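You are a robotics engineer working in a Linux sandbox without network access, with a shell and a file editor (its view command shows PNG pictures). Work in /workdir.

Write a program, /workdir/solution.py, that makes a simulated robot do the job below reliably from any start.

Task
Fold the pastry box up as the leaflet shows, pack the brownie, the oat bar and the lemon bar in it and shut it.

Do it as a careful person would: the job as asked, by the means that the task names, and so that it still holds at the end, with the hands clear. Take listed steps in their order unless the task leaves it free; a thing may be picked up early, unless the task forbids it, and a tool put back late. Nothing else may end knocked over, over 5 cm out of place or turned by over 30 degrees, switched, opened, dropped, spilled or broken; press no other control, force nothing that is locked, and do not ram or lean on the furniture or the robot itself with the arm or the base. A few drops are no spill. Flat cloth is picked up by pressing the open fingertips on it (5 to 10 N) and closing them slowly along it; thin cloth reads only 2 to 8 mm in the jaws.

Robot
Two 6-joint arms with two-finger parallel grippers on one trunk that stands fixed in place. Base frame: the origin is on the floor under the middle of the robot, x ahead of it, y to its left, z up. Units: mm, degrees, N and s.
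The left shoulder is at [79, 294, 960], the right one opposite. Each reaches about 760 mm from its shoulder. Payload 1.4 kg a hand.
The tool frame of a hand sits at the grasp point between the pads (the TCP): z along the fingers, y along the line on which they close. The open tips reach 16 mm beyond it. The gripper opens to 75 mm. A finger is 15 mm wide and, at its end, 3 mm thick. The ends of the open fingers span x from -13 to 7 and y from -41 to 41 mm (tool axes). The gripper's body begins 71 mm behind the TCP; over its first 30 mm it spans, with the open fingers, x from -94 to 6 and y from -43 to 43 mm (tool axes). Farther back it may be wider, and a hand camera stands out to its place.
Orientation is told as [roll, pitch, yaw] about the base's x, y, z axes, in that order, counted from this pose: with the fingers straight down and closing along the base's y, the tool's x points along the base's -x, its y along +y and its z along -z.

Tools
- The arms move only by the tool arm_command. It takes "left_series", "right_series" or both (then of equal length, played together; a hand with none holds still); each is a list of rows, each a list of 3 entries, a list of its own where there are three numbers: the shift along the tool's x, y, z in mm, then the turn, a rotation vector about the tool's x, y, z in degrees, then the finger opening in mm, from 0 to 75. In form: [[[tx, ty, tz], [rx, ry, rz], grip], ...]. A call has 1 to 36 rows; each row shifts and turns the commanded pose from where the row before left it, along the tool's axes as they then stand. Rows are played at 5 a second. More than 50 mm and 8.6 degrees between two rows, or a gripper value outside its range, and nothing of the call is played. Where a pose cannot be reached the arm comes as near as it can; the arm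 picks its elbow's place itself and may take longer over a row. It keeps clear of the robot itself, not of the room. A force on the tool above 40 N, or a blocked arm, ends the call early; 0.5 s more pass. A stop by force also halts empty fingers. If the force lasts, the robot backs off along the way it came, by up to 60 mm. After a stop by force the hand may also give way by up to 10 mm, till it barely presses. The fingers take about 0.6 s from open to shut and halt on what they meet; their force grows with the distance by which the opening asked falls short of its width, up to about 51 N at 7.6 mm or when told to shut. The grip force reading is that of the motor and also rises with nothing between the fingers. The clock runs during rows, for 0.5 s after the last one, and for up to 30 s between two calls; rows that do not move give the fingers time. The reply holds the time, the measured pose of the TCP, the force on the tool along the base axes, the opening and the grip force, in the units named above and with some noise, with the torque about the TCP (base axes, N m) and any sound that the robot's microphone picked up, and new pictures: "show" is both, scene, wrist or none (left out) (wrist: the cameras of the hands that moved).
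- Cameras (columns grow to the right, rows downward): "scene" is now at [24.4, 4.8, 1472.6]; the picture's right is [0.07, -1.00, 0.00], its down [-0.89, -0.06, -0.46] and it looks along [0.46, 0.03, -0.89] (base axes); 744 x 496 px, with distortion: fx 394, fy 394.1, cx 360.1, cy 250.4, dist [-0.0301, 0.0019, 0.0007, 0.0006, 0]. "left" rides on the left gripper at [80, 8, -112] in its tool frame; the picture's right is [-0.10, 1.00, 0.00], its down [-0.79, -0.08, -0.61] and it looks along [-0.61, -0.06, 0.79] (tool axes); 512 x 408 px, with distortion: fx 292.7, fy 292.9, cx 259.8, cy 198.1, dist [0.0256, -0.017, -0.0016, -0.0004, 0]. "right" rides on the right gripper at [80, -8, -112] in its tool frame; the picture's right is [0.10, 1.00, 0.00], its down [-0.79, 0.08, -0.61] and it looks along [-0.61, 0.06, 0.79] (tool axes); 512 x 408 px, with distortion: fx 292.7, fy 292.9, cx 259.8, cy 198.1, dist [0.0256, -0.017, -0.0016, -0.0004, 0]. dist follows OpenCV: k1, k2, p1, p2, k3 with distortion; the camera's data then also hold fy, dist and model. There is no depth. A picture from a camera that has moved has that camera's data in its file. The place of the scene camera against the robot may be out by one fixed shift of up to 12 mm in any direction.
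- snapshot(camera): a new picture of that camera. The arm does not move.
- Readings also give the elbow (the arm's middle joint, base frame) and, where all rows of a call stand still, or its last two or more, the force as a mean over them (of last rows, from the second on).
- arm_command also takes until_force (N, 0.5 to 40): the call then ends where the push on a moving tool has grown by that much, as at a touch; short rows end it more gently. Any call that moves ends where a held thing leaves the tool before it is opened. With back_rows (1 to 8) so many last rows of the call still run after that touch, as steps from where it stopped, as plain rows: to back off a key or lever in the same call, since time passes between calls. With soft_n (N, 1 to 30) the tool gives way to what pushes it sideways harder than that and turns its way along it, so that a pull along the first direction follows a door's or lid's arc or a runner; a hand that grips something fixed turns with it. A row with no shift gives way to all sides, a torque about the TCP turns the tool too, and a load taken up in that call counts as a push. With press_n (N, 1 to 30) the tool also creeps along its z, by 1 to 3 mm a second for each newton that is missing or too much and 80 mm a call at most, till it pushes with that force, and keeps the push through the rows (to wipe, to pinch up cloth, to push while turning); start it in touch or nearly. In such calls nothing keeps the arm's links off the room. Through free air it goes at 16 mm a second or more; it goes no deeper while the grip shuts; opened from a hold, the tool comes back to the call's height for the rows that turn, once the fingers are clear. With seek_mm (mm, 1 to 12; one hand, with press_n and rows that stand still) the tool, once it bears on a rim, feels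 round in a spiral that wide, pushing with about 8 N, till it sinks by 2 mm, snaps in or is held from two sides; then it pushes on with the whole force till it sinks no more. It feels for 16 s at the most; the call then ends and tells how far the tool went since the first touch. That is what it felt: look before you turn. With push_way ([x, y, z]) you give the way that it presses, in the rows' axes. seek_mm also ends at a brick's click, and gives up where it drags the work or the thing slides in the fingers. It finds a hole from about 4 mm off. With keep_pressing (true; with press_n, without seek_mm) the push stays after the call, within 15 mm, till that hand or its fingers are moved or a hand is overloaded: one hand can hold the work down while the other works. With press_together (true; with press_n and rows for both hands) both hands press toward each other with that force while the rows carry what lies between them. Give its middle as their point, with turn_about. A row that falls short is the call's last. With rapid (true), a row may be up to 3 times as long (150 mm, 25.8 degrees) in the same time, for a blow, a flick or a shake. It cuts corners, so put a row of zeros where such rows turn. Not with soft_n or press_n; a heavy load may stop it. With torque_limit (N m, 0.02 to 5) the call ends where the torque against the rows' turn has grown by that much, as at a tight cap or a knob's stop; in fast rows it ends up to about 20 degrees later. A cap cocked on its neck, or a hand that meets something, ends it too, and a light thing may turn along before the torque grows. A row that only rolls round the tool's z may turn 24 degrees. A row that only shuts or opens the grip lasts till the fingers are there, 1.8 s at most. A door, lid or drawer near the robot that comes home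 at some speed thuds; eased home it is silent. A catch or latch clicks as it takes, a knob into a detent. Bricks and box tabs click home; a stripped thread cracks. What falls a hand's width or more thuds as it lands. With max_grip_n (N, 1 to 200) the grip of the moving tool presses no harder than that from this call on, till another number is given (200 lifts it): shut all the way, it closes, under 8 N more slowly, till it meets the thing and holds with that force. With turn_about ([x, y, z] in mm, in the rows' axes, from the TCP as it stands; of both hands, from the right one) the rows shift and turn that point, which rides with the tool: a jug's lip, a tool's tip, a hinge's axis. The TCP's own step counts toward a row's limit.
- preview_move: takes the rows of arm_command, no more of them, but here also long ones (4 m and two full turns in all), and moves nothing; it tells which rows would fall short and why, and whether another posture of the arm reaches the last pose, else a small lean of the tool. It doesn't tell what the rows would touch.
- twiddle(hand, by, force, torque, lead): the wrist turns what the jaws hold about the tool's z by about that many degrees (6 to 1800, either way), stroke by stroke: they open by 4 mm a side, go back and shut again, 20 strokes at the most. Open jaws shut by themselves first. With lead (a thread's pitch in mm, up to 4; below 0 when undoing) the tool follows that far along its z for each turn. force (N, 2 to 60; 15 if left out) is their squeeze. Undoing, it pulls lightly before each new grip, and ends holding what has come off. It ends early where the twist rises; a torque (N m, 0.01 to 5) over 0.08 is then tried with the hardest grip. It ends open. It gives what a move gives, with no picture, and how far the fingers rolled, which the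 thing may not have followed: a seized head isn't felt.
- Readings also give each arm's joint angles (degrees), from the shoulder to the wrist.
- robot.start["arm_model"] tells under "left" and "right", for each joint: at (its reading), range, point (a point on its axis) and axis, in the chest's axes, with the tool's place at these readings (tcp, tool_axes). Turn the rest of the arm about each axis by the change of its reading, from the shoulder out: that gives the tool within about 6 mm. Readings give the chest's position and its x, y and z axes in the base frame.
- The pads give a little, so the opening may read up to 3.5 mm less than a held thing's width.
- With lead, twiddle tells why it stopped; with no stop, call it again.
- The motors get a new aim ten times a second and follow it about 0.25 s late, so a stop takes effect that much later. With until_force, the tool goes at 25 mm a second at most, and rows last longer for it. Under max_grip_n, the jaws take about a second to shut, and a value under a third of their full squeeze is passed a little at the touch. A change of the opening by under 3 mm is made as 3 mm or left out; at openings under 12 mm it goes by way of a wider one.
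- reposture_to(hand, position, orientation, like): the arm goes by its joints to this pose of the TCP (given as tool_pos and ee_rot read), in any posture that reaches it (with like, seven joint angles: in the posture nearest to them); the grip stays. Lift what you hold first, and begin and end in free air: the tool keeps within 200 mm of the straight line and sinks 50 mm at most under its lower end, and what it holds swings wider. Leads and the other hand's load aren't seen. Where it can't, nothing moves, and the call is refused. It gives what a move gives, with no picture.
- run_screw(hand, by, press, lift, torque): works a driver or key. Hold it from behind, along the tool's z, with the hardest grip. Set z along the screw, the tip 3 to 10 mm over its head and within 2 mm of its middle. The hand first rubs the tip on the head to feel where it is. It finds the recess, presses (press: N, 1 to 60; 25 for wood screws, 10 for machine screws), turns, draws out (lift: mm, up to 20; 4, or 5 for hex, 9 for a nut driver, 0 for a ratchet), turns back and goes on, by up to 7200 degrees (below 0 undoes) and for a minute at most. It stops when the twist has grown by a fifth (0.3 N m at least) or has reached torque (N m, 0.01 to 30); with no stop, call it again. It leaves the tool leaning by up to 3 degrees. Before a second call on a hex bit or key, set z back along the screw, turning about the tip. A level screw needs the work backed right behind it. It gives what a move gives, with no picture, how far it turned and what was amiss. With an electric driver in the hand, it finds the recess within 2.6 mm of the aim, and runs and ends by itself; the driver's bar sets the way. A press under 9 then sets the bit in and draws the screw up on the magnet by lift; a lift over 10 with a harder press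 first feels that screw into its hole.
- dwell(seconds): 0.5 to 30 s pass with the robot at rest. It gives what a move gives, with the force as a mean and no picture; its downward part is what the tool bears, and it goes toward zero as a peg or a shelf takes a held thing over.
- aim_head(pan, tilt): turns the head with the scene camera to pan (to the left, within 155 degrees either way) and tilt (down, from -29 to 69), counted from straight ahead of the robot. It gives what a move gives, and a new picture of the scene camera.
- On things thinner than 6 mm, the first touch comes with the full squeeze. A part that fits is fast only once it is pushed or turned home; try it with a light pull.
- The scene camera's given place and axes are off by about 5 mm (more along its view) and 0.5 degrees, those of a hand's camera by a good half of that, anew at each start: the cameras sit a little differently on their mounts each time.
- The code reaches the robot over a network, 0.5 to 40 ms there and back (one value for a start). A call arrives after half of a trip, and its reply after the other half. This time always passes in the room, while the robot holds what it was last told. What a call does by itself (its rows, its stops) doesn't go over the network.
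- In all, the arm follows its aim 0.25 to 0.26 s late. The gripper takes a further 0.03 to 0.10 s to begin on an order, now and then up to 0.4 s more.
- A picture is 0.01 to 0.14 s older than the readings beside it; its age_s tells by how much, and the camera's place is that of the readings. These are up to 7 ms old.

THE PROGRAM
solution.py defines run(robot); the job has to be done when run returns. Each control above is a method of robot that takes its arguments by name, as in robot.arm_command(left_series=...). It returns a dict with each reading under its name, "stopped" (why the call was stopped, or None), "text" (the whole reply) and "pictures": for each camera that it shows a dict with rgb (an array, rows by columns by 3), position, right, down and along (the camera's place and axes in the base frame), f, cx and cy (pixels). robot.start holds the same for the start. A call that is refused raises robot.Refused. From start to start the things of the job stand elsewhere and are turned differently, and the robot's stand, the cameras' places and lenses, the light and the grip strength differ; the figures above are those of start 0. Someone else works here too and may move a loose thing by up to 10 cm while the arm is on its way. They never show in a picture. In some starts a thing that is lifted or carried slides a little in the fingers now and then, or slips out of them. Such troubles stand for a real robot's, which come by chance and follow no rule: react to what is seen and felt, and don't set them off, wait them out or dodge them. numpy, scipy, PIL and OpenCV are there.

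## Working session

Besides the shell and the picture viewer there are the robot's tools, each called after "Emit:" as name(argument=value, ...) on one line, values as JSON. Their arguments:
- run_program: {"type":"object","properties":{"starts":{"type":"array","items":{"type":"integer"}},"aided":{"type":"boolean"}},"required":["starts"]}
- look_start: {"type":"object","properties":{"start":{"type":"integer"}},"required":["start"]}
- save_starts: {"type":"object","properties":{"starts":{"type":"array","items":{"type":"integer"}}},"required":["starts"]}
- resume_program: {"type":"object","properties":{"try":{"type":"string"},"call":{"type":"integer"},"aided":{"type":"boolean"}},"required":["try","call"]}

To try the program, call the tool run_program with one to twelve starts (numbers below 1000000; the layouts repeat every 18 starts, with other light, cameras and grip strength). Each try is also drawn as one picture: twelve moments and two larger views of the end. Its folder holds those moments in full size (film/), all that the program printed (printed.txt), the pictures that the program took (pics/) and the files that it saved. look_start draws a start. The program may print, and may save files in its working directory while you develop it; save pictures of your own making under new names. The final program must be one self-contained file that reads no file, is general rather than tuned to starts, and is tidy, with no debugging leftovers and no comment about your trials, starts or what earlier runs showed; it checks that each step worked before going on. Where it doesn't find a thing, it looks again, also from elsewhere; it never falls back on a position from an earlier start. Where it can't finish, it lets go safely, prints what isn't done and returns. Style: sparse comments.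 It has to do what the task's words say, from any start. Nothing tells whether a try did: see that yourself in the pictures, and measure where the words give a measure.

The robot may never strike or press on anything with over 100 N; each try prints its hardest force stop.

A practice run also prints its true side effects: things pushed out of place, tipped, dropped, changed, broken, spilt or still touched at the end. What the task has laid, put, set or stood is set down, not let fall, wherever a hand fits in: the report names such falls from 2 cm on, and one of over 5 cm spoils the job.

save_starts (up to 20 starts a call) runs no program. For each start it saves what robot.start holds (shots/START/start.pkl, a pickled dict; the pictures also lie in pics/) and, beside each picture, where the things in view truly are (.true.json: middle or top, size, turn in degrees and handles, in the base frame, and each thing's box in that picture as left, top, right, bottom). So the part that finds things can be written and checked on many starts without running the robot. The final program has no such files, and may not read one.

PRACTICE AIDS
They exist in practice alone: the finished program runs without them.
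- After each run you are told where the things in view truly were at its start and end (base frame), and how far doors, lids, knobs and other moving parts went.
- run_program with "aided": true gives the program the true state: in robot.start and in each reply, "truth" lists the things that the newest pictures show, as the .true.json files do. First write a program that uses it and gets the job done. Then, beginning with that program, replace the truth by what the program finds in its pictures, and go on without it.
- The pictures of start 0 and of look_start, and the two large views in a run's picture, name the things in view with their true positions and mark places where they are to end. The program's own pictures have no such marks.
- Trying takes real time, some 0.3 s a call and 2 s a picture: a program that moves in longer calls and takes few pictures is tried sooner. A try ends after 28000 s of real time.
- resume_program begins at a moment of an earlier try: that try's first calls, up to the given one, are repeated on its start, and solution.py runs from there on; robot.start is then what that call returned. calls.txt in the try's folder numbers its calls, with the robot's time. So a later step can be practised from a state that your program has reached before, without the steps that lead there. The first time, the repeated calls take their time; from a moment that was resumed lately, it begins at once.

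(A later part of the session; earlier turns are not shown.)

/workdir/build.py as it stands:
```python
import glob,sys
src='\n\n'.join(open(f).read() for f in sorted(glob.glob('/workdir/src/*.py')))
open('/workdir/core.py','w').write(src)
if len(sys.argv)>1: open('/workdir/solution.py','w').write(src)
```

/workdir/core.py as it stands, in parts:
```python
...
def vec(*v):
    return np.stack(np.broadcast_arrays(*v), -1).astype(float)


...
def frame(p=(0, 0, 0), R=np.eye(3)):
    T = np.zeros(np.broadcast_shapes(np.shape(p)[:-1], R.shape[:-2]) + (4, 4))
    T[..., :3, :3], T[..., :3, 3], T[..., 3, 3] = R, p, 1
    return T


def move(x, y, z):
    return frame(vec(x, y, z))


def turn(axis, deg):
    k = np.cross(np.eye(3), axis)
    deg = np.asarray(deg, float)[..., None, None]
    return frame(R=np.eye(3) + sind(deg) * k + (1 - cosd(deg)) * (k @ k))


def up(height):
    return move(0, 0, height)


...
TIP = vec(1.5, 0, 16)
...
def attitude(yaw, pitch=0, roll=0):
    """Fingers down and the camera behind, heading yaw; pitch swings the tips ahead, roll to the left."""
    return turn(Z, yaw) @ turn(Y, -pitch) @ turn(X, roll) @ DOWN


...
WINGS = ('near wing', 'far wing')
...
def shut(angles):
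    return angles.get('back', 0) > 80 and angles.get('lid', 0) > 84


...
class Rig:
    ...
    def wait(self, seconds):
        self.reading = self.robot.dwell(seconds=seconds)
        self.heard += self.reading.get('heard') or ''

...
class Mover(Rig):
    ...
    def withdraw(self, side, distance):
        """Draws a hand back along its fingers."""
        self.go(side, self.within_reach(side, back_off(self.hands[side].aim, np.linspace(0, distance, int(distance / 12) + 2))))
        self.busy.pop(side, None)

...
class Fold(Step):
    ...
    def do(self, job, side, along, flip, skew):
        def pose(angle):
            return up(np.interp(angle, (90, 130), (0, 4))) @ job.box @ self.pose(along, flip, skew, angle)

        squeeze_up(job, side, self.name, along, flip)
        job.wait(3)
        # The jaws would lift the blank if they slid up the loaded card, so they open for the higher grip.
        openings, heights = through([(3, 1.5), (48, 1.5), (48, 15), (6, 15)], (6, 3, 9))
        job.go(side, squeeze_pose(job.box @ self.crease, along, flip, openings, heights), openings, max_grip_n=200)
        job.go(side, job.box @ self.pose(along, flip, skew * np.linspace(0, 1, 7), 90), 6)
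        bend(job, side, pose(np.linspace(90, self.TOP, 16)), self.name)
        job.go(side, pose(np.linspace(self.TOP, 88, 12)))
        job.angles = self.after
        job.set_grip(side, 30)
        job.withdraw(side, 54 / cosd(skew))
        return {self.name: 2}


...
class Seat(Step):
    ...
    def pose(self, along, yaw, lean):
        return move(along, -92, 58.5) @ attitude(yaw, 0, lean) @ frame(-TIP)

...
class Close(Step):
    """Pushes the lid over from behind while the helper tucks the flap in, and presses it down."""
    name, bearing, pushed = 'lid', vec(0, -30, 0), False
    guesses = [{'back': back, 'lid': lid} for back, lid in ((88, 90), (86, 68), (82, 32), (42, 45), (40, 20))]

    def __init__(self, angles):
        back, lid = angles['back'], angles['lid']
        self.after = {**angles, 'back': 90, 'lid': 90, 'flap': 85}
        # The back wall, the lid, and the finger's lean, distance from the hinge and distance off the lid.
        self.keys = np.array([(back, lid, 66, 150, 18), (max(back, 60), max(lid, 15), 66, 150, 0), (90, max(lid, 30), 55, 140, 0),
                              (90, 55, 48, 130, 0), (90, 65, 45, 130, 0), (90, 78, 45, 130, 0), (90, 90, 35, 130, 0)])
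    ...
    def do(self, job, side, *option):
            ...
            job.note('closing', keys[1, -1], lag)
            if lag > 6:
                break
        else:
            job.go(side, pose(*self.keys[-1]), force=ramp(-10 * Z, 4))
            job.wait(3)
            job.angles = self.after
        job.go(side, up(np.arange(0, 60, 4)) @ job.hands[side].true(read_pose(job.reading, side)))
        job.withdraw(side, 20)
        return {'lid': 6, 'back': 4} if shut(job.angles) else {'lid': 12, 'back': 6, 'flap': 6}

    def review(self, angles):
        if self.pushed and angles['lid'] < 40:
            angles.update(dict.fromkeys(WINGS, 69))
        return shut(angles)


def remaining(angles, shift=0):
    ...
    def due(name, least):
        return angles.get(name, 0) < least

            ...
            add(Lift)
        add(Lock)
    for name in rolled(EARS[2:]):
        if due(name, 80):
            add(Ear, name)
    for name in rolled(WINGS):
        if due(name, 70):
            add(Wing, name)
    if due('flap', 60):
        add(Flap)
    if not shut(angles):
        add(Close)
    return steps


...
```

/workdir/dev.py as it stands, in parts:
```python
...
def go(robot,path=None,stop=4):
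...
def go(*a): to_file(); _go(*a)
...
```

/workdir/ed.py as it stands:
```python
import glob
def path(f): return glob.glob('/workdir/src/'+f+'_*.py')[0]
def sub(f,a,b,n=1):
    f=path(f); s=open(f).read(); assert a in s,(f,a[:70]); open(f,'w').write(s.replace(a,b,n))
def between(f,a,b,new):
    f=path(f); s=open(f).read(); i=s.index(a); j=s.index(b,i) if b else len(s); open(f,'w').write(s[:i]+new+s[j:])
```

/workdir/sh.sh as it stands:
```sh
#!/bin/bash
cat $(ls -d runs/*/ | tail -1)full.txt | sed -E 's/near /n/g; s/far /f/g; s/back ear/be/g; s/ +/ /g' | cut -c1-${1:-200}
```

```bash
cd /workdir && ./sh.sh 200 | grep -A60 "Close" | cut -c1-120
```

```text
[686] Close lid left [ 0. -1. -12.] 24.4
 [692] back=nan lid=7.9 flap=76.6 nwing=91.2 fwing=87.7 top=84.2 inner=95.0 tip [ 30.4 -93.4 58.1] o 0.0 g 41.1 [-1. -2.
 [694] back=38.7 lid=7.9 flap=76.6 nwing=91.2 fwing=87.7 top=84.2 inner=95.0 tip [ 30.4 -93.4 58.1] o 0.0 g 40.5 [-1. -2
 [696] back=90.4 lid=54.0 flap=76.6 nwing=91.2 fwing=nan top=84.2 inner=95.0 tip [ 30.4 -93.4 58.1] o 0.0 g 40.5 [-0. -2
[698] hold on 0.1 0.1 {lid=54.8 flap=75.3} 322 337
 [699] back=90.4 lid=54.1 flap=76.6 nwing=91.2 fwing=nan top=84.2 inner=95.0 tip [ 29.2 -86.4 158. ] o 0.0 g 40.2 [ 1. -
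 [701] back=90.4 lid=58.6 flap=76.6 nwing=91.2 fwing=nan top=84.2 inner=95.0 tip [ 30. -94.7 141.3] o 0.0 g 40.3 [-0. 0.
 box [426. -66.]
 [703] back=90.4 lid=63.4 flap=76.6 nwing=91.2 fwing=nan top=84.2 inner=95.0 tip [ 29.3 -99.2 121.1] o 0.0 g 40.8 [-0. 0
 box [426. -66.]
 [705] back=90.4 lid=64.2 flap=76.6 nwing=91.2 fwing=nan top=84.2 inner=95.0 tip [ 30.9 -94.3 110.8] o 0.0 g 40.2 [-4. 0
 box [426. -66.]
 [707] back=90.4 lid=65.8 flap=83.4 nwing=91.2 fwing=nan top=84.2 inner=95.0 tip [ 30.5 -89.6 102.6] o 0.0 g 40.4 [ 0. -
 box [426. -66.]
 [709] back=89.5 lid=67.7 flap=95.7 nwing=91.2 fwing=nan top=84.2 inner=95.0 tip [ 29.8 -83.7 93.8] o 0.0 g 40.4 [-2. -1
 box [426. -66.]
 [711] back=88.6 lid=71.6 flap=100.4 nwing=91.2 fwing=nan top=84.2 inner=95.0 tip [ 30.6 -81.9 85.3] o 0.0 g 40.5 [-1. -
 box [426. -66.]
 [713] back=88.0 lid=76.6 flap=100.2 nwing=91.2 fwing=nan top=84.2 inner=95.0 tip [ 30. -82.4 77.2] o 0.0 g 40.5 [-2. -1
 box [426. -66.]
 [715] back=87.2 lid=81.3 flap=98.8 nwing=91.2 fwing=nan top=84.2 inner=95.0 tip [ 30.1 -84. 66.4] o 0.0 g 40.4 [-0. 0. 
 box [426. -66.]
 [717] back=87.1 lid=81.6 flap=92.7 nwing=91.2 fwing=nan top=84.2 inner=95.0 tip [ 30.4 -89.5 71.6] o 0.0 g 40.0 [ 2. -0
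 [719] back=87.1 lid=81.6 flap=92.7 nwing=91.2 fwing=nan top=84.2 inner=95.0 tip [ 30.2 -120.2 103. ] o 0.0 g 40.5 [ 3. 
 [721] back=88.4 lid=82.9 flap=93.6 nwing=91.2 fwing=nan top=84.2 inner=95.0 tip [ 30.3 -120.2 102.9] o 0.0 g 40.4 [ 2. 
[722] closing 81.4 3.2
 [723] back=88.7 lid=86.9 flap=92.0 nwing=91.2 fwing=nan top=84.2 inner=95.0 tip [ 30.3 -120.2 103. ] o 0.0 g 40.6 [ 2. 
[724] closing 85.7 3.0
 [725] back=88.8 lid=90.7 flap=89.2 nwing=91.2 fwing=nan top=84.2 inner=95.0 tip [ 30.3 -120.2 103. ] o 0.0 g 40.7 [ 1. 
[726] closing 90.0 3.2
 [727] back=88.9 lid=93.2 flap=86.9 nwing=91.2 fwing=nan top=84.2 inner=95.0 tip [ 30.4 -120.3 103.1] o 0.0 g 40.0 [ 1. 
 [730] back=88.9 lid=93.1 flap=86.9 nwing=91.2 fwing=nan top=84.2 inner=95.0 tip [ 30.5 -120.3 103.3] o 0.0 g 40.3 [1. 0
 [732] back=88.9 lid=93.1 flap=86.9 nwing=91.2 fwing=nan top=84.2 inner=95.0 tip [ 30.5 -120.3 103.3] o 0.0 g 40.4 [ 2. 
 [735] back=88.9 lid=93.1 flap=86.9 nwing=91.2 fwing=88.1 top=84.2 inner=95.0 tip [ 30.5 -120.3 103.4] o 0.0 g 40.5 [ 2.
[737] observe (421.2 -66.9 0 y-10.3) 545/666 back 90>88 (89) lid 90>87 (93) err [-4.8 -0.9 -0.3]
back=88.9 lid=93.1 flap=86.9 nwing=91.2 fwing=88.1 top=84.2 inner=95.0
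```

```bash
cd /workdir && grep -n -A7 "^def attitude\|^def tip_at\|^TIP\|^TOE" src/*.py | cut -c1-200; cat src/g_survey.py
```

```text
src/b_arm.py:8:TIP = vec(1.5, 0, 16)
src/b_arm.py:9:TOE = vec(7, 0, 16)
src/b_arm.py-10-
src/b_arm.py-11-
src/b_arm.py:12:def attitude(yaw, pitch=0, roll=0):
src/b_arm.py-13-    """Fingers down and the camera behind, heading yaw; pitch swings the tips ahead, roll to the left."""
src/b_arm.py-14-    return turn(Z, yaw) @ turn(Y, -pitch) @ turn(X, roll) @ DOWN
src/b_arm.py-15-
src/b_arm.py-16-
src/b_arm.py:17:def tip_at(p, yaw, pitch=0, roll=0, point=TIP):
src/b_arm.py-18-    return frame(p) @ attitude(yaw, pitch, roll) @ frame(-point)
src/b_arm.py-19-
src/b_arm.py-20-
src/b_arm.py-21-def back_off(T, distance):
src/b_arm.py-22-    return T @ move(0, 0, -np.asarray(distance, float))
src/b_arm.py-23-
src/b_arm.py-24-
--
src/b_arm.py:99:TIPS, FINGERS = 4, 2 * len(FINGER)
src/b_arm.py-100-RADII = np.r_[HAND[:, 3], 50, 36, 44, 38, 38, 40, 52, 56, 56, 42, 42]
src/b_arm.py-101-
src/b_arm.py-102-
src/b_arm.py-103-def arm_spheres(side, q, opening):
src/b_arm.py-104-    """Centres of the spheres that cover a hand and its arm, fingertips first."""
src/b_arm.py-105-    T, (shoulder, elbow, wrist, knuckle, x0, across) = skeleton(side, q)
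src/b_arm.py-106-    bulge = elbow + 60 * (sind(FORE_BEND) * (wrist - elbow) + cosd(FORE_BEND) * np.cross(wrist - elbow, across)) / FORE
# ---------------------------------------------------------------- calibration on the flat blank

def finger_tip(view, guess):
    """The pixel of a dark fingertip that points up in the picture, in front of the card."""
    u, v = np.round(guess).astype(int)
    patch = cv2.GaussianBlur(view.rgb[v - 22:v + 30, u - 26:u + 27, 0].astype(np.float32), (0, 0), 0.6)
    bright, dark = np.median(patch[:20]), np.percentile(patch[-10:], 8)
    if dark > 0.65 * bright:
        return None
    cover = np.clip((bright - patch) / (bright - dark), 0, 1)
    solid = cv2.morphologyEx((cover > 0.5).astype(np.uint8), cv2.MORPH_OPEN, np.ones((3, 3), np.uint8))
    _, labels = cv2.connectedComponents(solid)
    low = labels[-1][labels[-1] > 0]
    if not len(low):
        return None
    finger = labels == np.bincount(low).argmax()
    top = np.flatnonzero(finger.any(1))[0]
    cover *= cv2.dilate(finger.astype(np.uint8), np.ones((5, 5), np.uint8))
    width = cover.sum(1)
    if not 4 < top < 38 or width[top + 3] > 12:
        return None
    row = np.interp(2.5, np.maximum.accumulate(width[top - 3:top + 4]), np.arange(top - 3, top + 4))
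    rows = slice(top, top + 3)
    column = (cover[rows] * np.arange(53)).sum() / cover[rows].sum()
    return vec(u - 26 + column, v - 22 + row)


def see_tips(hand, view, T, opening):
    """Fingertips that stand out against the card; T is the camera's pose in the box frame."""
    seen = []
    for point in [vec(6, 0, 16)] if opening < 4 else [vec(6, s * (opening / 2 + 0.9), 16) for s in (1, -1)]:
        guess = view.pixels(point, hand.lens)
        pixel = finger_tip(view, guess)
        around = view.rays(guess + lattice((-28, 0, 28), (-24, 0, 28))[:, :2], T)
        if pixel is not None and np.isfinite(card_distance(origin(T), around, {})).sum() > 7:
            seen.append((view, point, pixel))
    return seen


def fit_arm(hand):
    """Fits the arm's errors to its shots (read pose, camera's pose, whitening) and tips (view, point, pixel)."""
    if not hand.shots:
        return np.inf
    read, seen, whiten = (np.array(column) for column in zip(*hand.shots))

    def errors(x):
        hand.adopt(x)
        poses = whiten @ twist(inv(seen) @ hand.true(read) @ hand.mount)[..., None]
        pixels = [(view.pixels(point, hand.mount) - pixel) / 0.8 for view, point, pixel in hand.tips]
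        return np.concatenate([poses.ravel(), *pixels, x / hand.SPREAD])

    fit = least_squares(errors, hand.errors, loss='soft_l1', f_scale=3, x_scale=hand.SPREAD, max_nfev=10)
    hand.adopt(fit.x)
    return np.median(abs(fit.fun[:6 * len(read)]))


class Moved(Failed):
    pass


class Surveyor(Mover):
    """Finds the things in the room and calibrates the cameras and arms on the blank."""
    lost_at = vec(550, 0, TABLE)

    def survey(self):
        views = [self.view('scene')]
        rests = {'left': tip_at(vec(250, 380, 950), 15), 'right': tip_at(vec(200, -170, 950), 43)}
        for side in SIDE:
            self.fly(side, rests[side], 0)
        views = [self.turn_head(pan, 58) for pan in (40, 0)][::-1] + views
        self.eye = views[0].T
        for _ in range(3):
            self.map_room(views)
            self.clear_view(self.workspace())
            views = [self.look('scene')] + views
            if self.calibrate_head(views[0]):
                break
        else:
            raise Failed('could not find the blank')
        self.map_room(views)
        self.calibrate(8, 4)
        self.anchor([self.look('scene')] + views)
        self.calibrated_at = self.box

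    def workspace(self):
        return apply(self.table, lattice(np.arange(-350, 541, 45), np.arange(20, 440, 45)))

    def clear_view(self, points):
        points = points[~CHEST.hides(origin(self.eye), points)]
        for side in SIDE:
            if side not in self.busy and len(points):
                self.stand_aside(side, points)

    def map_room(self, views):
        for view in views:
            view.T = self.head_shift @ view.told @ self.head_error
        self.box, self.last_view = find_box(views, {}), views[0]
        plan = Plan(views)
        self.table, self.grey = find_table(plan, self.box)
        self.leaflet = find_leaflet(plan, origin(views[0].T), self.table, self.grey)
        self.blocks = furniture(self.table) + [leaflet_block(self.leaflet)]
        self.cakes = {}
        self.see_cakes(views)

    def card_on_ray(self, view, P):
        """How far beyond each point the view's ray through it meets the card."""
        eye, P = apply(inv(self.box), origin(view.T)), apply(inv(self.box), P)
        return card_distance(eye, unit(P - eye), self.angles) - norm(P - eye)

    def missing(self):
        return [name for name in CAKES if name not in self.cakes and name not in self.packed]

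    def see_cakes(self, views):
        """Forgets the cakes that the first view shows to be gone, and looks for all that are missing."""
        def in_tray(P):
            return (abs(apply(inv(self.box), P)[..., :2]) < 85).all(-1)

        def possible(P):
            Q = apply(inv(self.table), P)
            ok = (abs(Q[..., 0]) < TABLE_SIZE[0] / 2) & (Q[..., 1] > 0) & (Q[..., 1] < 520) | in_tray(P)
            ok &= ~self.blocks[-1].hides(origin(views[0].T), P, 10)
            ok[ok] = self.card_on_ray(views[0], P[ok]) > 0
            return ok

        doubted = []
        for name, T in self.all_cakes().items():
            now, shown, seen = self.trace(views[0], name, self.grey, T, (5, 5, 10))
            if seen > 0.6 and (shown < 0.4 * seen or apart(now, T)[0] > 14):
                self.note('gone', name, now, shown, seen)
                if name in self.packed:
                    doubted.append(name)
                else:
                    self.lose(name)
        for name in self.missing() + doubted:
            view, guess = spot_cake(views, name, self.grey, possible)
            T, shown, seen = self.trace(view, name, self.grey, guess, (8, 8, 50))
            self.note('cake', name, T, shown, seen)
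            if shown < (0.65 if name in doubted else max(0.3, 0.45 * seen)):
                continue
            if in_tray(origin(T)) and locked(self.angles):
                self.packed[name] = inv(self.box) @ up(CARD) @ T
            else:
                self.cakes[name] = T
                self.packed.pop(name, None)

    def trace(self, view, name, grey, guess, spread):
        return fit_cake(view, name, grey, guess, spread, lambda P: self.card_on_ray(view, P) < 0)

    def lose(self, name):
        self.lost_at = origin(self.cakes.pop(name))

    def seek_cakes(self):
        """Looks round for cakes that are missing, first where one was lost, then where the arms have hidden the table."""
        points = self.workspace()
        points = points[~CHEST.hides(origin(self.eye), points, 10)]
        unseen = np.ones(len(points), bool)
        for attempt, pan in enumerate((0, 0, 35, -35, 0)):
            if self.missing():
                near = unseen & (norm(points - self.lost_at) < 160)
                wanted = near if attempt < 2 and near.any() else unseen
                self.clear_view(points[wanted] if wanted.any() else points)
                view = self.turn_head(pan, 58)
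                self.see_cakes([view])
                unseen &= ~view.sees(points)
        self.turn_head(0, 58)
        if self.missing():
            raise Failed(f'cannot find the {self.missing()[0]}')

    def observe(self, loose=None, views=(), guesses=()):
        """Finds the box anew, with the loose angles (name: how far off it may be); views are hand pictures of it."""
        def fit(guess, anew):
            angles = {**self.angles, **guess}
            box = find_box(views, angles, self.box) if anew else self.box
            for name, spread in loose.items():
                angles = best_angles(views, box, angles, name, spread)
            return fit_box(views, box, angles, loose, reaches=(12, 8, 5, 3, 3))

        loose, free = loose or {}, ('back', 'lid') if locked(self.angles) else (*SIDES, 'front', 'inner')
        if self.angles.get('back', 0) > 20:
            loose = {'back': 3, 'lid': 1.5, **loose}
        for attempt in range(4):
            self.clear_view(apply(self.box, surface(self.angles, 60)) if attempt < 2 else self.workspace())
            views = [self.look('scene'), *(views if attempt == 0 else ())]
            box, angles, agree, expected = max((fit(guess, attempt) for guess in ({}, *guesses)), key=lambda found: found[2] - found[3] / 2)
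            self.note('observe', box, {n: angles[n] for n in loose}, agree, expected, views)
            if agree > max(40, 0.55 * expected):
                self.box, self.angles, self.last_view = box, angles, views[0]
                self.see_cakes(views[:1])
                return
            if attempt:
                loose = {**loose, **{name: max(loose.get(name, 0), 7) for name in free if self.angles.get(name, 0) > 5}}
        raise Failed('lost sight of the box')

    def compare(self):
        """A new view, the box's shift since it was last seen, and how many edge points that both show agree now and agreed then."""
        view = self.look('scene')
        views = copy.copy(view), copy.copy(self.last_view)
        views[0].arms = views[1].arms = view.arms + self.last_view.arms
        (now, _, agree, _), (then, _, expected, _) = map(self.check, views)
        return view, now @ inv(then), agree, expected

    def check(self, view):
        return fit_box([view], self.box, self.angles, spread=(4, 4, 1), reaches=(8, 5, 3, 3))

    def follow(self):
        """Takes in a small shift of the box, as a pressing finger may make."""
        view, shift, agree, expected = self.compare()
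        self.note('follow', *apart(shift @ self.box, self.box), agree, expected)
        if agree > max(80, 0.75 * expected):
            self.box, self.last_view = shift @ self.box, view

    def has_come_to(self, changes, loose):
        """In the middle of a step: whether the box is as it should be by now."""
        box, angles, agree, expected = fit_box([self.look('scene')], self.box, {**self.angles, **changes}, loose, (4, 4, 1), (12, 8, 5, 3, 3))
        self.note('hold on', *apart(box, self.box), {n: angles[n] for n in loose}, agree, expected)
        return expected < 80 or agree > 0.5 * expected and apart(box, self.box)[0] < 12

    def make_sure(self, side):
        """Raises if the box is no longer where it was last seen; where the arms hide it, that hand's camera tells."""
        _, shift, agree, expected = self.compare()
        distance, angle = apart(shift @ self.box, self.box)
        moved = agree < 0.5 * expected or distance > 3 or angle > 1.2
        self.note('sure', distance, angle, agree, expected)
        if expected < 40:
            _, _, agree, expected = self.check(self.look(side))
            self.note('sure by hand', agree, expected)
            moved = agree < 0.25 * expected - 8
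        if moved:
            raise Moved('the box has been moved')

    def calibrate_head(self, view):
        """Fits the scene camera's error and the blank's place to one picture of the blank."""
        box = find_box([view], {})
        T, whiten, count = locate_camera(view, inv(box) @ view.T, {}, (4, 3))

        def errors(x):
            seen = box @ move(x[0], x[1], 0) @ turn(Z, x[2]) @ T
            return np.r_[whiten @ twist(inv(seen) @ view.told @ nudge(x[3:])), x[3:] / (7, 7, 9, 0.5, 0.5, 0.5)]

        if count >= 120:
            self.head_error = nudge(least_squares(errors, np.zeros(9)).x[3:])
        return count >= 120

    def calibration_poses(self, side, count):
        """Free poses from which the hand's camera sees much of the blank, as different as may be."""
        hand = self.hands[side]
        x, y = combinations((-50, 0, 50), range(-150, 231, 55)).T[..., None]
        swivel, pitch, roll, height = np.array([(0, 0, 0, 70), (55, 0, 0, 70), (-55, 0, 0, 70), (0, 35, 0, 70), (30, 10, 28, 70),
                                                (-30, 10, -28, 70), (0, 18, 0, 85), (35, 25, -20, 85), (-35, 25, 20, 85),
                                                (0, 38, 0, 150), (25, 35, -15, 150), (-25, 35, 15, 150)]).T
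        centre = apply(self.box, vec(x, y, 0))
        R = attitude(heading(side, centre) + swivel, pitch, roll)
        ray = apply(R, vec(-0.35, 0, 0.94))
        camera = centre + ray * ((height + 120) / ray[..., 2])[..., None]
        T = (frame(camera) @ R @ move(-80, 0, 112))[centre[:, 0, 0] > 215].reshape(-1, 4, 4)
        T = T[(self.margin(side, T, 75, tips=True) > 24) & (hand.joints(T)[:, 1] > -20)]
        q = hand.joints(T) * (2, 2, 1, 1, 1, 0.5)
        far = norm(origin(T) - origin(self.box)) / 5 + (T[:, 2, 3] - TABLE) / 3
        chosen = list(far.argsort()[:1])
        while len(chosen) < min(count, len(T)):
            chosen.append((norm(q[:, None] - q[chosen]).min(1) - 0.5 * far).argmax())
        return T[sorted(set(chosen), key=lambda i: q[i, 5])]

    def calibrate(self, count, tips):
        """Takes so many pictures of the blank with each hand and fits the arm to all that it has taken."""
        for side in SIDE:
            hand = self.hands[side]
            for attempt in range(4):
                earlier, before = list(hand.shots), self.box
                misfit = self.take_shots(side, count + attempt)
                self.observe()
                distance, angle = apart(before, self.box)
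                self.note('calibrated', side, len(hand.shots), len(hand.tips), misfit, hand.errors)
                if distance > 1.5 or angle > 0.4 or misfit > 1.2:
                    hand.shots = earlier
                    hand.adopt(0 * hand.errors)
                    fit_arm(hand)
                elif len(hand.shots) - len(earlier) > count / 2 and len(hand.tips) >= tips:
                    break
            else:
                raise Failed(f'could not calibrate the {side} arm')

    def take_shots(self, side, count):
        hand, misfit = self.hands[side], np.inf
        poses = self.calibration_poses(side, count)
        self.stand_aside(OTHER[side], avoid=hand.spheres(poses, 75))
        for i, pose in enumerate(poses[self.free_margin(side, poses, 75) > 12]):
            self.fly(side, pose, 75 * (i % 2))
            view = self.look(side)
            guesses = [(0, 0)] if hand.shots else [(0, 0), (4, 0), (-4, 0), (0, 4), (0, -4)]
            T, whiten, points = max((locate_camera(view, inv(self.box) @ view.T @ turn(X, a) @ turn(Y, b), self.angles) for a, b in guesses),
                                    key=lambda found: found[2])
            if points >= 60:
                hand.shots.append((view.read, self.box @ T, whiten))
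                hand.tips += see_tips(hand, view, T, self.opening(side))
                misfit = fit_arm(hand)
        return misfit

    def anchor(self, views):
        """Moves the scene camera's frame onto the robot's, as the arms tell it."""
        shift = np.mean([hand.errors[10:12] for hand in self.hands.values()], 0)
        self.head_shift = move(*-shift, 0)
        for hand in self.hands.values():
            hand.adopt(np.r_[hand.errors[:10], hand.errors[10:12] - shift, hand.errors[12:]])
            hand.shots = [(read, self.head_shift @ seen, whiten) for read, seen, whiten in hand.shots]
        self.map_room(views)

    def note(self, *words):
        pass
```

```bash
cd /workdir && cat > e1.py <<'E'
from ed import *
sub('j',"return move(along, -92, 58.5) @ attitude(yaw, 0, lean) @ frame(-TIP)","return move(along, -92, 58.5) @ turn(X, -6) @ attitude(yaw, 0, lean) @ frame(-TIP)")
sub('k',"due('flap', 60)","due('flap', 45)")
sub('k',"name, bearing, pushed = 'lid', vec(0, -30, 0), False","name, bearing, pushed, pressed = 'lid', vec(0, -30, 0), False, False")
sub('k',"""            job.angles = self.after
        job.go(side, up(np.arange(0, 60, 4))""","""            job.angles, self.pressed = self.after, True
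        job.go(side, up(np.arange(0, 60, 3))""")
sub('k',"""        job.withdraw(side, 20)
        return {'lid': 6, 'back': 4} if shut(job.angles) else""","""        job.withdraw(side, 20)
        job.wait(5)
        return {'lid': 6, 'back': 4} if self.pressed else""")
sub('k',"""            angles.update(dict.fromkeys(WINGS, 69))
""","""            angles.update(dict.fromkeys(WINGS, 69))
        if self.pressed and min(angles['back'], angles['lid']) > 80:
            angles.update(back=90, lid=90)
""")
E
python3 e1.py && python3 build.py && cat > solution.py <<'E'
import sys; sys.path.insert(0,'/workdir')
from dev import *
def run(robot): go(robot,None,6)
E
cp solution.py devsol.py
```

```text
(no output)
```

Emit:
run_program(starts=[37,38,40,42,65,49], aided=true)

```text
start 37: the program ran to its end; ended at 1036 s after 348 calls; force stops 0; side effects: none; picture: runs/105_start37/film.png
truly, at the start (base frame, mm): pastry box middle [335.0, 121.0, 741.0], turned -16.0 degrees; brownie middle [541.0, -214.0, 752.0], turned -152.0 degrees; pastry box inside top [336.0, 122.0, 743.0], turned -16.0 degrees; oat bar middle [490.0, -334.0, 751.0], turned 0.0 degrees; lemon bar middle [442.0, -108.0, 750.0], turned 35.0 degrees; pastry box front wall middle [300.0, 2.0, 741.0], turned to -0.0 degrees (shut 90.0, open 0.0); pastry box wall top middle [292.0, -28.0, 741.0], turned to -0.0 degrees (shut 90.0, open 0.0); pastry box right side middle [450.0, 87.0, 741.0], turned to 0.0 degrees (shut 90.0, open 0.0); pastry box left side middle [221.0, 154.0, 741.0], turned to 0.0 degrees (shut 90.0, open 0.0); pastry box inner wall middle [283.0, -57.0, 741.0], turned to -0.0 degrees (shut 90.0, open 0.0); pastry box right front ear middle [415.0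, -30.0, 741.0], turned to -0.0 degrees (shut 90.0, open 0.0); pastry box left front ear middle [187.0, 37.0, 741.0], turned to -0.0 degrees (shut 90.0, open 0.0); pastry box back wall middle [370.0, 240.0, 741.0], turned to -0.0 degrees (shut 90.0, open 0.0); pastry box right back ear middle [484.0, 205.0, 741.0], turned to 0.0 degrees (shut 90.0, open 0.0); pastry box left back ear middle [256.0, 272.0, 741.0], turned to 0.0 degrees (shut 90.0, open 0.0); box leaflet middle [645.0, 81.0, 873.0], turned -97.0 degrees
truly, at the end (base frame, mm): pastry box middle [333.0, 184.0, 742.0], turned 81.0 degrees; brownie middle [460.0, -209.0, 752.0], turned -154.0 degrees; pastry box inside top [331.0, 185.0, 743.0], turned 81.0 degrees; oat bar middle [490.0, -334.0, 751.0], turned 0.0 degrees; lemon bar middle [442.0, -108.0, 750.0], turned 35.0 degrees; pastry box right side middle [347.0, 276.0, 769.0], turned to 87.0 degrees (shut 90.0, open 0.0); pastry box right front ear middle [469.0, 265.0, 769.0], turned to -15.5 degrees (shut 90.0, open 0.0); pastry box left side middle [318.0, 93.0, 769.0], turned to 88.0 degrees (shut 90.0, open 0.0); pastry box back wall middle [210.0, 204.0, 742.0], turned to 0.1 degrees (shut 90.0, open 0.0); pastry box front wall middle [456.0, 165.0, 742.0], turned to -0.0 degrees (shut 90.0, open 0.0); pastry box left back ear middle [197.0, 105.0, 769.0], turned to -14.5 degrees (shut 90.0, open 0.0); pastry box wall top middle [486.0, 160.0, 742.0], turned to -0.1 degrees (shut 90.0, open 0.0); pastry box left front ear middle [437.0, 67.0, 769.0], turned to -14.2 degrees (shut 90.0, open 0.0); pastry box inner wall middle [516.0, 155.0, 742.0], turned to 0.1 degrees (shut 90.0, open 0.0); box leaflet middle [645.0, 81.0, 873.0],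 turned -97.0 degrees; lid middle [681.0, -235.0, 856.0], turned -90.0 degrees
truly, parts that move: pastry box front wall turns from 90 (shut) to 0 (open) degrees: -0 at the start, -0 to 0.4 on the way, -0 at the end; pastry box wall top turns from 90 (shut) to 0 (open) degrees: -0 at the start, -0.1 to 0.1 on the way, -0.1 at the end; pastry box right side turns from 90 (shut) to 0 (open) degrees: 0 at the start, 0 to 149.5 on the way, 87 at the end; pastry box left side turns from 90 (shut) to 0 (open) degrees: 0 at the start, 0 to 148.9 on the way, 88 at the end; pastry box inner wall turns from 90 (shut) to 0 (open) degrees: -0 at the start, -0 to 0.1 on the way, 0.1 at the end; pastry box right front ear turns from 90 (shut) to 0 (open) degrees: -0 at the start, -33.6 to -0 on the way, -15.5 at the end; pastry box left front ear turns from 90 (shut) to 0 (open) degrees: -0 at the start, -30.8 to 0.4 on the way, -14.2 at the end; pastry box back wall turns from 90 (shut) to 0 (open) degrees: -0 at the start, -0.8 to 0.5 on the way, 0.1 at the end

start 38: the program ran to its end; ended at 1464 s after 600 calls; force stops 1, the hardest at 46 N; side effects: none; picture: runs/105_start38/film.png
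truly, at the start (base frame, mm): pastry box middle [286.0, 210.0, 741.0], turned 75.0 degrees; brownie middle [563.0, -30.0, 752.0], turned 125.0 degrees; pastry box inside top [285.0, 210.0, 743.0], turned 75.0 degrees; oat bar middle [406.0, -30.0, 751.0], turned 30.0 degrees; lemon bar middle [585.0, 156.0, 750.0], turned 17.0 degrees; pastry box left side middle [256.0, 94.0, 741.0], turned to 0.0 degrees (shut 90.0, open 0.0); pastry box front wall middle [407.0, 179.0, 741.0], turned to -0.0 degrees (shut 90.0, open 0.0); pastry box left front ear middle [375.0, 64.0, 741.0], turned to -0.0 degrees (shut 90.0, open 0.0); pastry box right side middle [316.0, 325.0, 741.0], turned to -0.0 degrees (shut 90.0, open 0.0); pastry box wall top middle [436.0, 171.0, 741.0], turned to -0.0 degrees (shut 90.0, open 0.0); pastry box right front ear middle [435.0, 294.0, 741.0], turned to -0.0 degrees (shut 90.0, open 0.0); pastry box inner wall middle [466.0, 163.0, 741.0], turned to -0.0 degrees (shut 90.0, open 0.0); pastry box back wall middle [166.0, 241.0, 741.0], turned to -0.0 degrees (shut 90.0, open 0.0); pastry box right back ear middle [198.0, 356.0, 741.0], turned to 0.0 degrees (shut 90.0, open 0.0); box leaflet middle [433.0, 561.0, 873.0], turned -34.0 degrees; lid middle [719.0, 316.0, 856.0], turned -45.0 degrees
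truly, at the end (base frame, mm): pastry box middle [351.0, 73.0, 742.0], turned 30.0 degrees; brownie middle [696.0, 130.0, 752.0], turned 165.0 degrees; pastry box inner wall middle [441.0, -85.0, 756.0], turned to 31.3 degrees (shut 90.0, open 0.0); pastry box wall top middle [428.0, -62.0, 742.0], turned to 0.7 degrees (shut 90.0, open 0.0); pastry box front wall middle [413.0, -36.0, 741.0], turned to 0.0 degrees (shut 90.0, open 0.0); pastry box right front ear middle [453.0, 21.0, 770.0], turned to 86.5 degrees (shut 90.0, open 0.0); pastry box left front ear middle [343.0, -40.0, 770.0], turned to 89.2 degrees (shut 90.0, open 0.0); pastry box right side middle [432.0, 118.0, 769.0], turned to 88.0 degrees (shut 90.0, open 0.0); box leaflet middle [434.0, 562.0, 873.0], turned -34.0 degrees
truly, parts that move: pastry box left side turns from 90 (shut) to 0 (open) degrees: 0 at the start, 0 to 148 on the way, 87.8 at the end; pastry box front wall turns from 90 (shut) to 0 (open) degrees: -0 at the start, -0.1 to 0.9 on the way, 0 at the end; pastry box left front ear turns from 90 (shut) to 0 (open) degrees: -0 at the start, -27.8 to 150.9 on the way, 89.2 at the end; pastry box right side turns from 90 (shut) to 0 (open) degrees: -0 at the start, -0 to 148.3 on the way, 88 at the end; pastry box wall top turns from 90 (shut) to 0 (open) degrees: -0 at the start, -1 to 13.8 on the way, 0.7 at the end; pastry box right front ear turns from 90 (shut) to 0 (open) degrees: -0 at the start, -28.2 to 147.2 on the way, 86.5 at the end; pastry box inner wall turns from 90 (shut) to 0 (open) degrees: -0 at the start, -0.3 to 63 on the way, 31.3 at the end; pastry box back wall turns from 90 (shut) to 0 (open) degrees: -0 at the start, -3.9 to 2.2 on the way, 0 at the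 end

start 40: the program ran to its end; ended at 1305 s after 505 calls; force stops 0; side effects: bake brownie broken; picture: runs/105_start40/film.png
truly, at the start (base frame, mm): pastry box middle [351.0, 167.0, 741.0], turned 32.0 degrees; brownie middle [517.0, -109.0, 752.0], turned -89.0 degrees; pastry box inside top [350.0, 168.0, 743.0], turned 32.0 degrees; oat bar middle [585.0, 28.0, 751.0], turned -85.0 degrees; lemon bar middle [698.0, 66.0, 750.0], turned -113.0 degrees; pastry box back wall middle [286.0, 272.0, 741.0], turned to -0.0 degrees (shut 90.0, open 0.0); pastry box right side middle [452.0, 229.0, 741.0], turned to 0.0 degrees (shut 90.0, open 0.0); pastry box left front ear middle [314.0, 0.0, 741.0], turned to -0.0 degrees (shut 90.0, open 0.0); pastry box left side middle [250.0, 104.0, 741.0], turned to 0.0 degrees (shut 90.0, open 0.0); pastry box front wall middle [416.0, 61.0, 741.0], turned to -0.0 degrees (shut 90.0, open 0.0); pastry box right back ear middle [388.0, 333.0, 741.0], turned to 0.0 degrees (shut 90.0, open 0.0); pastry box left back ear middle [185.0, 208.0, 741.0], turned to 0.0 degrees (shut 90.0, open 0.0); pastry box wall top middle [432.0, 35.0, 741.0], turned to -0.0 degrees (shut 90.0, open 0.0); pastry box right front ear middle [517.0, 125.0, 741.0], turned to -0.0 degrees (shut 90.0, open 0.0); pastry box inner wall middle [448.0, 9.0, 741.0], turned to -0.0 degrees (shut 90.0, open 0.0); pastry box lid middle [223.0, 374.0, 741.0], turned to 0.0 degrees (shut 90.0, open 0.0)
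truly, at the end (base frame, mm): pastry box middle [370.0, 211.0, 742.0], turned 62.0 degrees; brownie middle [680.0, -127.0, 765.0], turned -77.0 degrees; oat bar middle [616.0, -122.0, 751.0], turned -14.0 degrees; lemon bar middle [643.0, 125.0, 750.0], turned -16.0 degrees; box leaflet middle [516.0, 449.0, 873.0], turned -43.0 degrees; pastry box left side middle [327.0, 130.0, 769.0], turned to 88.4 degrees (shut 90.0, open 0.0); pastry box right front ear middle [503.0, 221.0, 769.0], turned to 48.8 degrees (shut 90.0, open 0.0); pastry box left front ear middle [424.0, 112.0, 770.0], turned to 89.0 degrees (shut 90.0, open 0.0); pastry box front wall middle [480.0, 153.0, 741.0], turned to -0.0 degrees (shut 90.0, open 0.0); pastry box wall top middle [508.0, 139.0, 742.0], turned to 0.4 degrees (shut 90.0, open 0.0); pastry box inner wall middle [530.0, 127.0, 758.0], turned to 36.4 degrees (shut 90.0, open 0.0)
truly, parts that move: pastry box back wall turns from 90 (shut) to 0 (open) degrees: -0 at the start, -0.1 to 0.2 on the way, -0 at the end; pastry box right side turns from 90 (shut) to 0 (open) degrees: 0 at the start, 0 to 149.3 on the way, 88.8 at the end; pastry box left front ear turns from 90 (shut) to 0 (open) degrees: -0 at the start, -32 to 151.5 on the way, 89 at the end; pastry box left side turns from 90 (shut) to 0 (open) degrees: 0 at the start, 0 to 149.2 on the way, 88.4 at the end; pastry box front wall turns from 90 (shut) to 0 (open) degrees: -0 at the start, -0.1 to 0.2 on the way, -0 at the end; pastry box right back ear turns from 90 (shut) to 0 (open) degrees: 0 at the start, -33.2 to 151.8 on the way, 89 at the end; pastry box left back ear turns from 90 (shut) to 0 (open) degrees: 0 at the start, -32.5 to 0.1 on the way, -15.1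 at the end; pastry box wall top turns from 90 (shut) to 0 (open) degrees: -0 at the start, -0.5 to 1.7 on the way, 0.4 at the end

start 42: the program ran to its end; ended at 2570 s after 1179 calls; force stops 1, the hardest at 40 N; side effects: bake box inner is still touched; picture: runs/105_start42/film.png
truly, at the start (base frame, mm): pastry box middle [329.0, 299.0, 741.0], turned 58.0 degrees; brownie middle [596.0, 111.0, 752.0], turned 174.0 degrees; pastry box inside top [327.0, 300.0, 743.0], turned 58.0 degrees; oat bar middle [579.0, 2.0, 751.0], turned -35.0 degrees; lemon bar middle [448.0, -18.0, 750.0], turned 109.0 degrees; pastry box left side middle [265.0, 198.0, 741.0], turned to -0.0 degrees (shut 90.0, open 0.0); pastry box left front ear middle [368.0, 132.0, 741.0], turned to -0.0 degrees (shut 90.0, open 0.0); pastry box front wall middle [434.0, 232.0, 741.0], turned to -0.0 degrees (shut 90.0, open 0.0); pastry box wall top middle [460.0, 215.0, 741.0], turned to 0.0 degrees (shut 90.0, open 0.0); pastry box inner wall middle [485.0, 199.0, 741.0], turned to 0.0 degrees (shut 90.0, open 0.0); pastry box back wall middle [224.0, 365.0, 741.0], turned to -0.0 degrees (shut 90.0, open 0.0); pastry box right side middle [393.0, 399.0, 741.0], turned to 0.0 degrees (shut 90.0, open 0.0); pastry box right front ear middle [496.0, 333.0, 741.0], turned to -0.0 degrees (shut 90.0, open 0.0); pastry box right back ear middle [289.0, 465.0, 741.0], turned to 0.0 degrees (shut 90.0, open 0.0); box leaflet middle [471.0, 522.0, 873.0], turned -43.0 degrees; pastry box lid middle [124.0, 429.0, 741.0], turned to -0.0 degrees (shut 90.0, open 0.0)
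truly, at the end (base frame, mm): pastry box middle [386.0, 70.0, 742.0], turned 19.0 degrees; pastry box inside top [386.0, 71.0, 743.0], turned 19.0 degrees; pastry box left front ear middle [358.0, -40.0, 770.0], turned to 88.1 degrees (shut 90.0, open 0.0); pastry box inner wall middle [420.0, -27.0, 796.0], turned to 73.7 degrees (shut 90.0, open 0.0); pastry box wall top middle [428.0, -53.0, 789.0], turned to 44.8 degrees (shut 90.0, open 0.0); pastry box front wall middle [423.0, -38.0, 764.0], turned to 52.9 degrees (shut 90.0, open 0.0); pastry box left side middle [299.0, 40.0, 769.0], turned to 88.3 degrees (shut 90.0, open 0.0); pastry box right side middle [473.0, 100.0, 769.0], turned to 88.8 degrees (shut 90.0, open 0.0); pastry box left back ear middle [296.0, 139.0, 770.0], turned to 85.6 degrees (shut 90.0, open 0.0); pastry box lid middle [307.0, 300.0, 741.0], turned to 0.0 degrees (shut 90.0, open 0.0); pastry box right lid wing middle [409.0, 338.0, 742.0], turned to 0.5 degrees (shut 90.0, open 0.0); pastry box right back ear middle [415.0, 180.0, 770.0], turned to 85.5 degrees (shut 90.0, open 0.0); pastry box back wall middle [346.0, 187.0, 741.0], turned to -0.0 degrees (shut 90.0, open 0.0); pastry box left lid wing middle [203.0, 268.0, 742.0], turned to 0.1 degrees (shut 90.0, open 0.0)
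truly, parts that move: pastry box left side turns from 90 (shut) to 0 (open) degrees: -0 at the start, -0 to 148.4 on the way, 88.3 at the end; pastry box left front ear turns from 90 (shut) to 0 (open) degrees: -0 at the start, -28.4 to 151.7 on the way, 88.1 at the end; pastry box front wall turns from 90 (shut) to 0 (open) degrees: -0 at the start, -0.6 to 90.5 on the way, 52.9 at the end; pastry box wall top turns from 90 (shut) to 0 (open) degrees: 0 at the start, -2.8 to 89.3 on the way, 44.8 at the end; pastry box inner wall turns from 90 (shut) to 0 (open) degrees: 0 at the start, 0 to 133.2 on the way, 73.7 at the end; pastry box back wall turns from 90 (shut) to 0 (open) degrees: -0 at the start, -2.3 to 3.3 on the way, -0 at the end; pastry box right side turns from 90 (shut) to 0 (open) degrees: 0 at the start, 0 to 149.4 on the way, 88.8 at the end; pastry box right front ear turns from 90 (shut) to 0 (open) degrees: -0 at the start, -32.8 to 151.2 on the way, 88.4 at the end

start 65: the program ran to its end; ended at 2149 s after 825 calls; force stops 4, the hardest at 47 N; side effects: bake brownie broken; picture: runs/105_start65/film.png
truly, at the start (base frame, mm): pastry box middle [326.0, 161.0, 741.0], turned 47.0 degrees; brownie middle [556.0, -71.0, 752.0], turned -90.0 degrees; pastry box inside top [325.0, 162.0, 743.0], turned 47.0 degrees; oat bar middle [645.0, -12.0, 751.0], turned -67.0 degrees; lemon bar middle [715.0, 154.0, 750.0], turned 72.0 degrees; pastry box left side middle [245.0, 73.0, 741.0], turned to 0.0 degrees (shut 90.0, open 0.0); pastry box back wall middle [235.0, 245.0, 741.0], turned to -0.0 degrees (shut 90.0, open 0.0); pastry box right side middle [407.0, 248.0, 741.0], turned to 0.0 degrees (shut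 90.0, open 0.0); pastry box front wall middle [417.0, 76.0, 741.0], turned to -0.0 degrees (shut 90.0, open 0.0); pastry box left front ear middle [335.0, -10.0, 741.0], turned to -0.0 degrees (shut 90.0, open 0.0); pastry box right back ear middle [317.0, 331.0, 741.0], turned to 0.0 degrees (shut 90.0, open 0.0); pastry box wall top middle [440.0, 55.0, 741.0], turned to -0.0 degrees (shut 90.0, open 0.0); pastry box right front ear middle [497.0, 165.0, 741.0], turned to -0.0 degrees (shut 90.0, open 0.0); pastry box inner wall middle [462.0, 35.0, 741.0], turned to -0.0 degrees (shut 90.0, open 0.0); pastry box lid middle [147.0, 326.0, 741.0], turned to 0.0 degrees (shut 90.0, open 0.0); pastry box right lid wing middle [219.0, 408.0, 741.0], turned to 0.0 degrees (shut 90.0, open 0.0)
truly, at the end (base frame, mm): oat bar middle [506.0, 23.0, 754.0], turned 37.0 degrees; pastry box right side middle [586.0, 130.0, 769.0], turned to 89.2 degrees (shut 90.0, open 0.0); pastry box back wall middle [441.0, 168.0, 759.0], turned to 38.3 degrees (shut 90.0, open 0.0); pastry box left side middle [440.0, 19.0, 769.0], turned to 89.2 degrees (shut 90.0, open 0.0); pastry box lid middle [389.0, 236.0, 842.0], turned to 7.9 degrees (shut 90.0, open 0.0); pastry box right lid wing middle [467.0, 279.0, 859.0], turned to 88.1 degrees (shut 90.0, open 0.0); box leaflet middle [542.0, 446.0, 873.0], turned -40.0 degrees; takeaway cup middle [824.0, 209.0, 796.0], turned -45.0 degrees; espresso cup middle [343.0, 689.0, 768.0], turned -45.0 degrees; takeaway cup middle [909.0, 124.0, 796.0], turned 35.0 degrees; lid middle [908.0, 125.0, 856.0], turned 35.0 degrees; takeaway cup middle [898.0, 283.0, 796.0], turned -5.0 degrees; lid middle [898.0, 284.0, 856.0], turned -5.0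 degrees
truly, parts that move: pastry box left side turns from 90 (shut) to 0 (open) degrees: 0 at the start, 0 to 148.7 on the way, 89.2 at the end; pastry box back wall turns from 90 (shut) to 0 (open) degrees: -0 at the start, -2.5 to 90.4 on the way, 38.3 at the end; pastry box right side turns from 90 (shut) to 0 (open) degrees: 0 at the start, 0 to 149.5 on the way, 89.2 at the end; pastry box front wall turns from 90 (shut) to 0 (open) degrees: -0 at the start, -0.9 to 90.6 on the way, 89.5 at the end; pastry box left front ear turns from 90 (shut) to 0 (open) degrees: -0 at the start, -30.1 to 151.2 on the way, 89.6 at the end; pastry box right back ear turns from 90 (shut) to 0 (open) degrees: 0 at the start, -34.1 to 146.6 on the way, 86.8 at the end; pastry box wall top turns from 90 (shut) to 0 (open) degrees: -0 at the start, -2.9 to 90.5 on the way, 89.2 at the end; pastry box right front ear turns from 90 (shut) to 0 (open) degrees: -0 at the start, -33.6 to 151.3 on the way, 89.6 at the end

start 49: the program ran to its end; ended at 2207 s after 903 calls; force stops 1, the hardest at 42 N; side effects: none; picture: runs/105_start49/film.png
truly, at the start (base frame, mm): pastry box middle [329.0, 127.0, 741.0], turned 69.0 degrees; brownie middle [712.0, -9.0, 752.0], turned -95.0 degrees; pastry box inside top [328.0, 128.0, 743.0], turned 69.0 degrees; oat bar middle [534.0, -65.0, 751.0], turned 26.0 degrees; lemon bar middle [611.0, -128.0, 750.0], turned 114.0 degrees; pastry box left front ear middle [401.0, -28.0, 741.0], turned to -0.0 degrees (shut 90.0, open 0.0); pastry box left side middle [286.0, 16.0, 741.0], turned to 0.0 degrees (shut 90.0, open 0.0); pastry box back wall middle [213.0, 172.0, 741.0], turned to -0.0 degrees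 (shut 90.0, open 0.0); pastry box right side middle [372.0, 238.0, 741.0], turned to 0.0 degrees (shut 90.0, open 0.0); pastry box right back ear middle [258.0, 282.0, 741.0], turned to 0.0 degrees (shut 90.0, open 0.0); pastry box left back ear middle [172.0, 60.0, 741.0], turned to 0.0 degrees (shut 90.0, open 0.0); pastry box front wall middle [445.0, 82.0, 741.0], turned to -0.0 degrees (shut 90.0, open 0.0); pastry box wall top middle [474.0, 71.0, 741.0], turned to -0.0 degrees (shut 90.0, open 0.0); pastry box right front ear middle [487.0, 194.0, 741.0], turned to -0.0 degrees (shut 90.0, open 0.0); pastry box lid middle [103.0, 215.0, 741.0], turned to -0.0 degrees (shut 90.0, open 0.0); pastry box inner wall middle [502.0, 60.0, 741.0], turned to -0.0 degrees (shut 90.0, open 0.0)
truly, at the end (base frame, mm): pastry box middle [513.0, 96.0, 741.0], turned 38.0 degrees; pastry box lid middle [509.0, 101.0, 797.0], turned to 92.2 degrees (shut 90.0, open 0.0); pastry box wall top middle [570.0, 22.0, 797.0], turned to 87.2 degrees (shut 90.0, open 0.0); pastry box lid flap middle [565.0, 28.0, 774.0], turned to 87.6 degrees (shut 90.0, open 0.0); pastry box left lid wing middle [442.0, 45.0, 775.0], turned to 89.0 degrees (shut 90.0, open 0.0); pastry box inner wall middle [568.0, 25.0, 770.0], turned to 92.1 degrees (shut 90.0, open 0.0); pastry box left side middle [440.0, 39.0, 769.0], turned to 89.5 degrees (shut 90.0, open 0.0); pastry box front wall middle [572.0, 19.0, 769.0], turned to 89.5 degrees (shut 90.0, open 0.0); pastry box right lid wing middle [580.0, 152.0, 775.0], turned to 88.1 degrees (shut 90.0, open 0.0); pastry box right side middle [586.0, 152.0, 769.0], turned to 89.5 degrees (shut 90.0, open 0.0); pastry box back wall middle [453.0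, 173.0, 769.0], turned to 87.7 degrees (shut 90.0, open 0.0); box leaflet middle [583.0, 435.0, 873.0], turned -49.0 degrees; lid middle [872.0, 90.0, 856.0], turned 35.0 degrees; takeaway cup middle [873.0, 88.0, 796.0], turned 35.0 degrees
truly, parts that move: pastry box left front ear turns from 90 (shut) to 0 (open) degrees: -0 at the start, -29.4 to 151.6 on the way, 89.6 at the end; pastry box left side turns from 90 (shut) to 0 (open) degrees: 0 at the start, 0 to 148.6 on the way, 89.5 at the end; pastry box back wall turns from 90 (shut) to 0 (open) degrees: -0 at the start, -2.2 to 90.4 on the way, 87.7 at the end; pastry box right side turns from 90 (shut) to 0 (open) degrees: 0 at the start, 0 to 149.1 on the way, 89.5 at the end; pastry box right back ear turns from 90 (shut) to 0 (open) degrees: 0 at the start, -32.3 to 151.8 on the way, 90 at the end; pastry box left back ear turns from 90 (shut) to 0 (open) degrees: 0 at the start, -29.9 to 151.9 on the way, 90 at the end; pastry box front wall turns from 90 (shut) to 0 (open) degrees: -0 at the start, -1.4 to 90.5 on the way, 89.5 at the end; pastry box wall top turns from 90 (shut) to 0 (open) degrees: -0 at the start, -3.4 to 88.5 on the way, 87.2 at the end
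```

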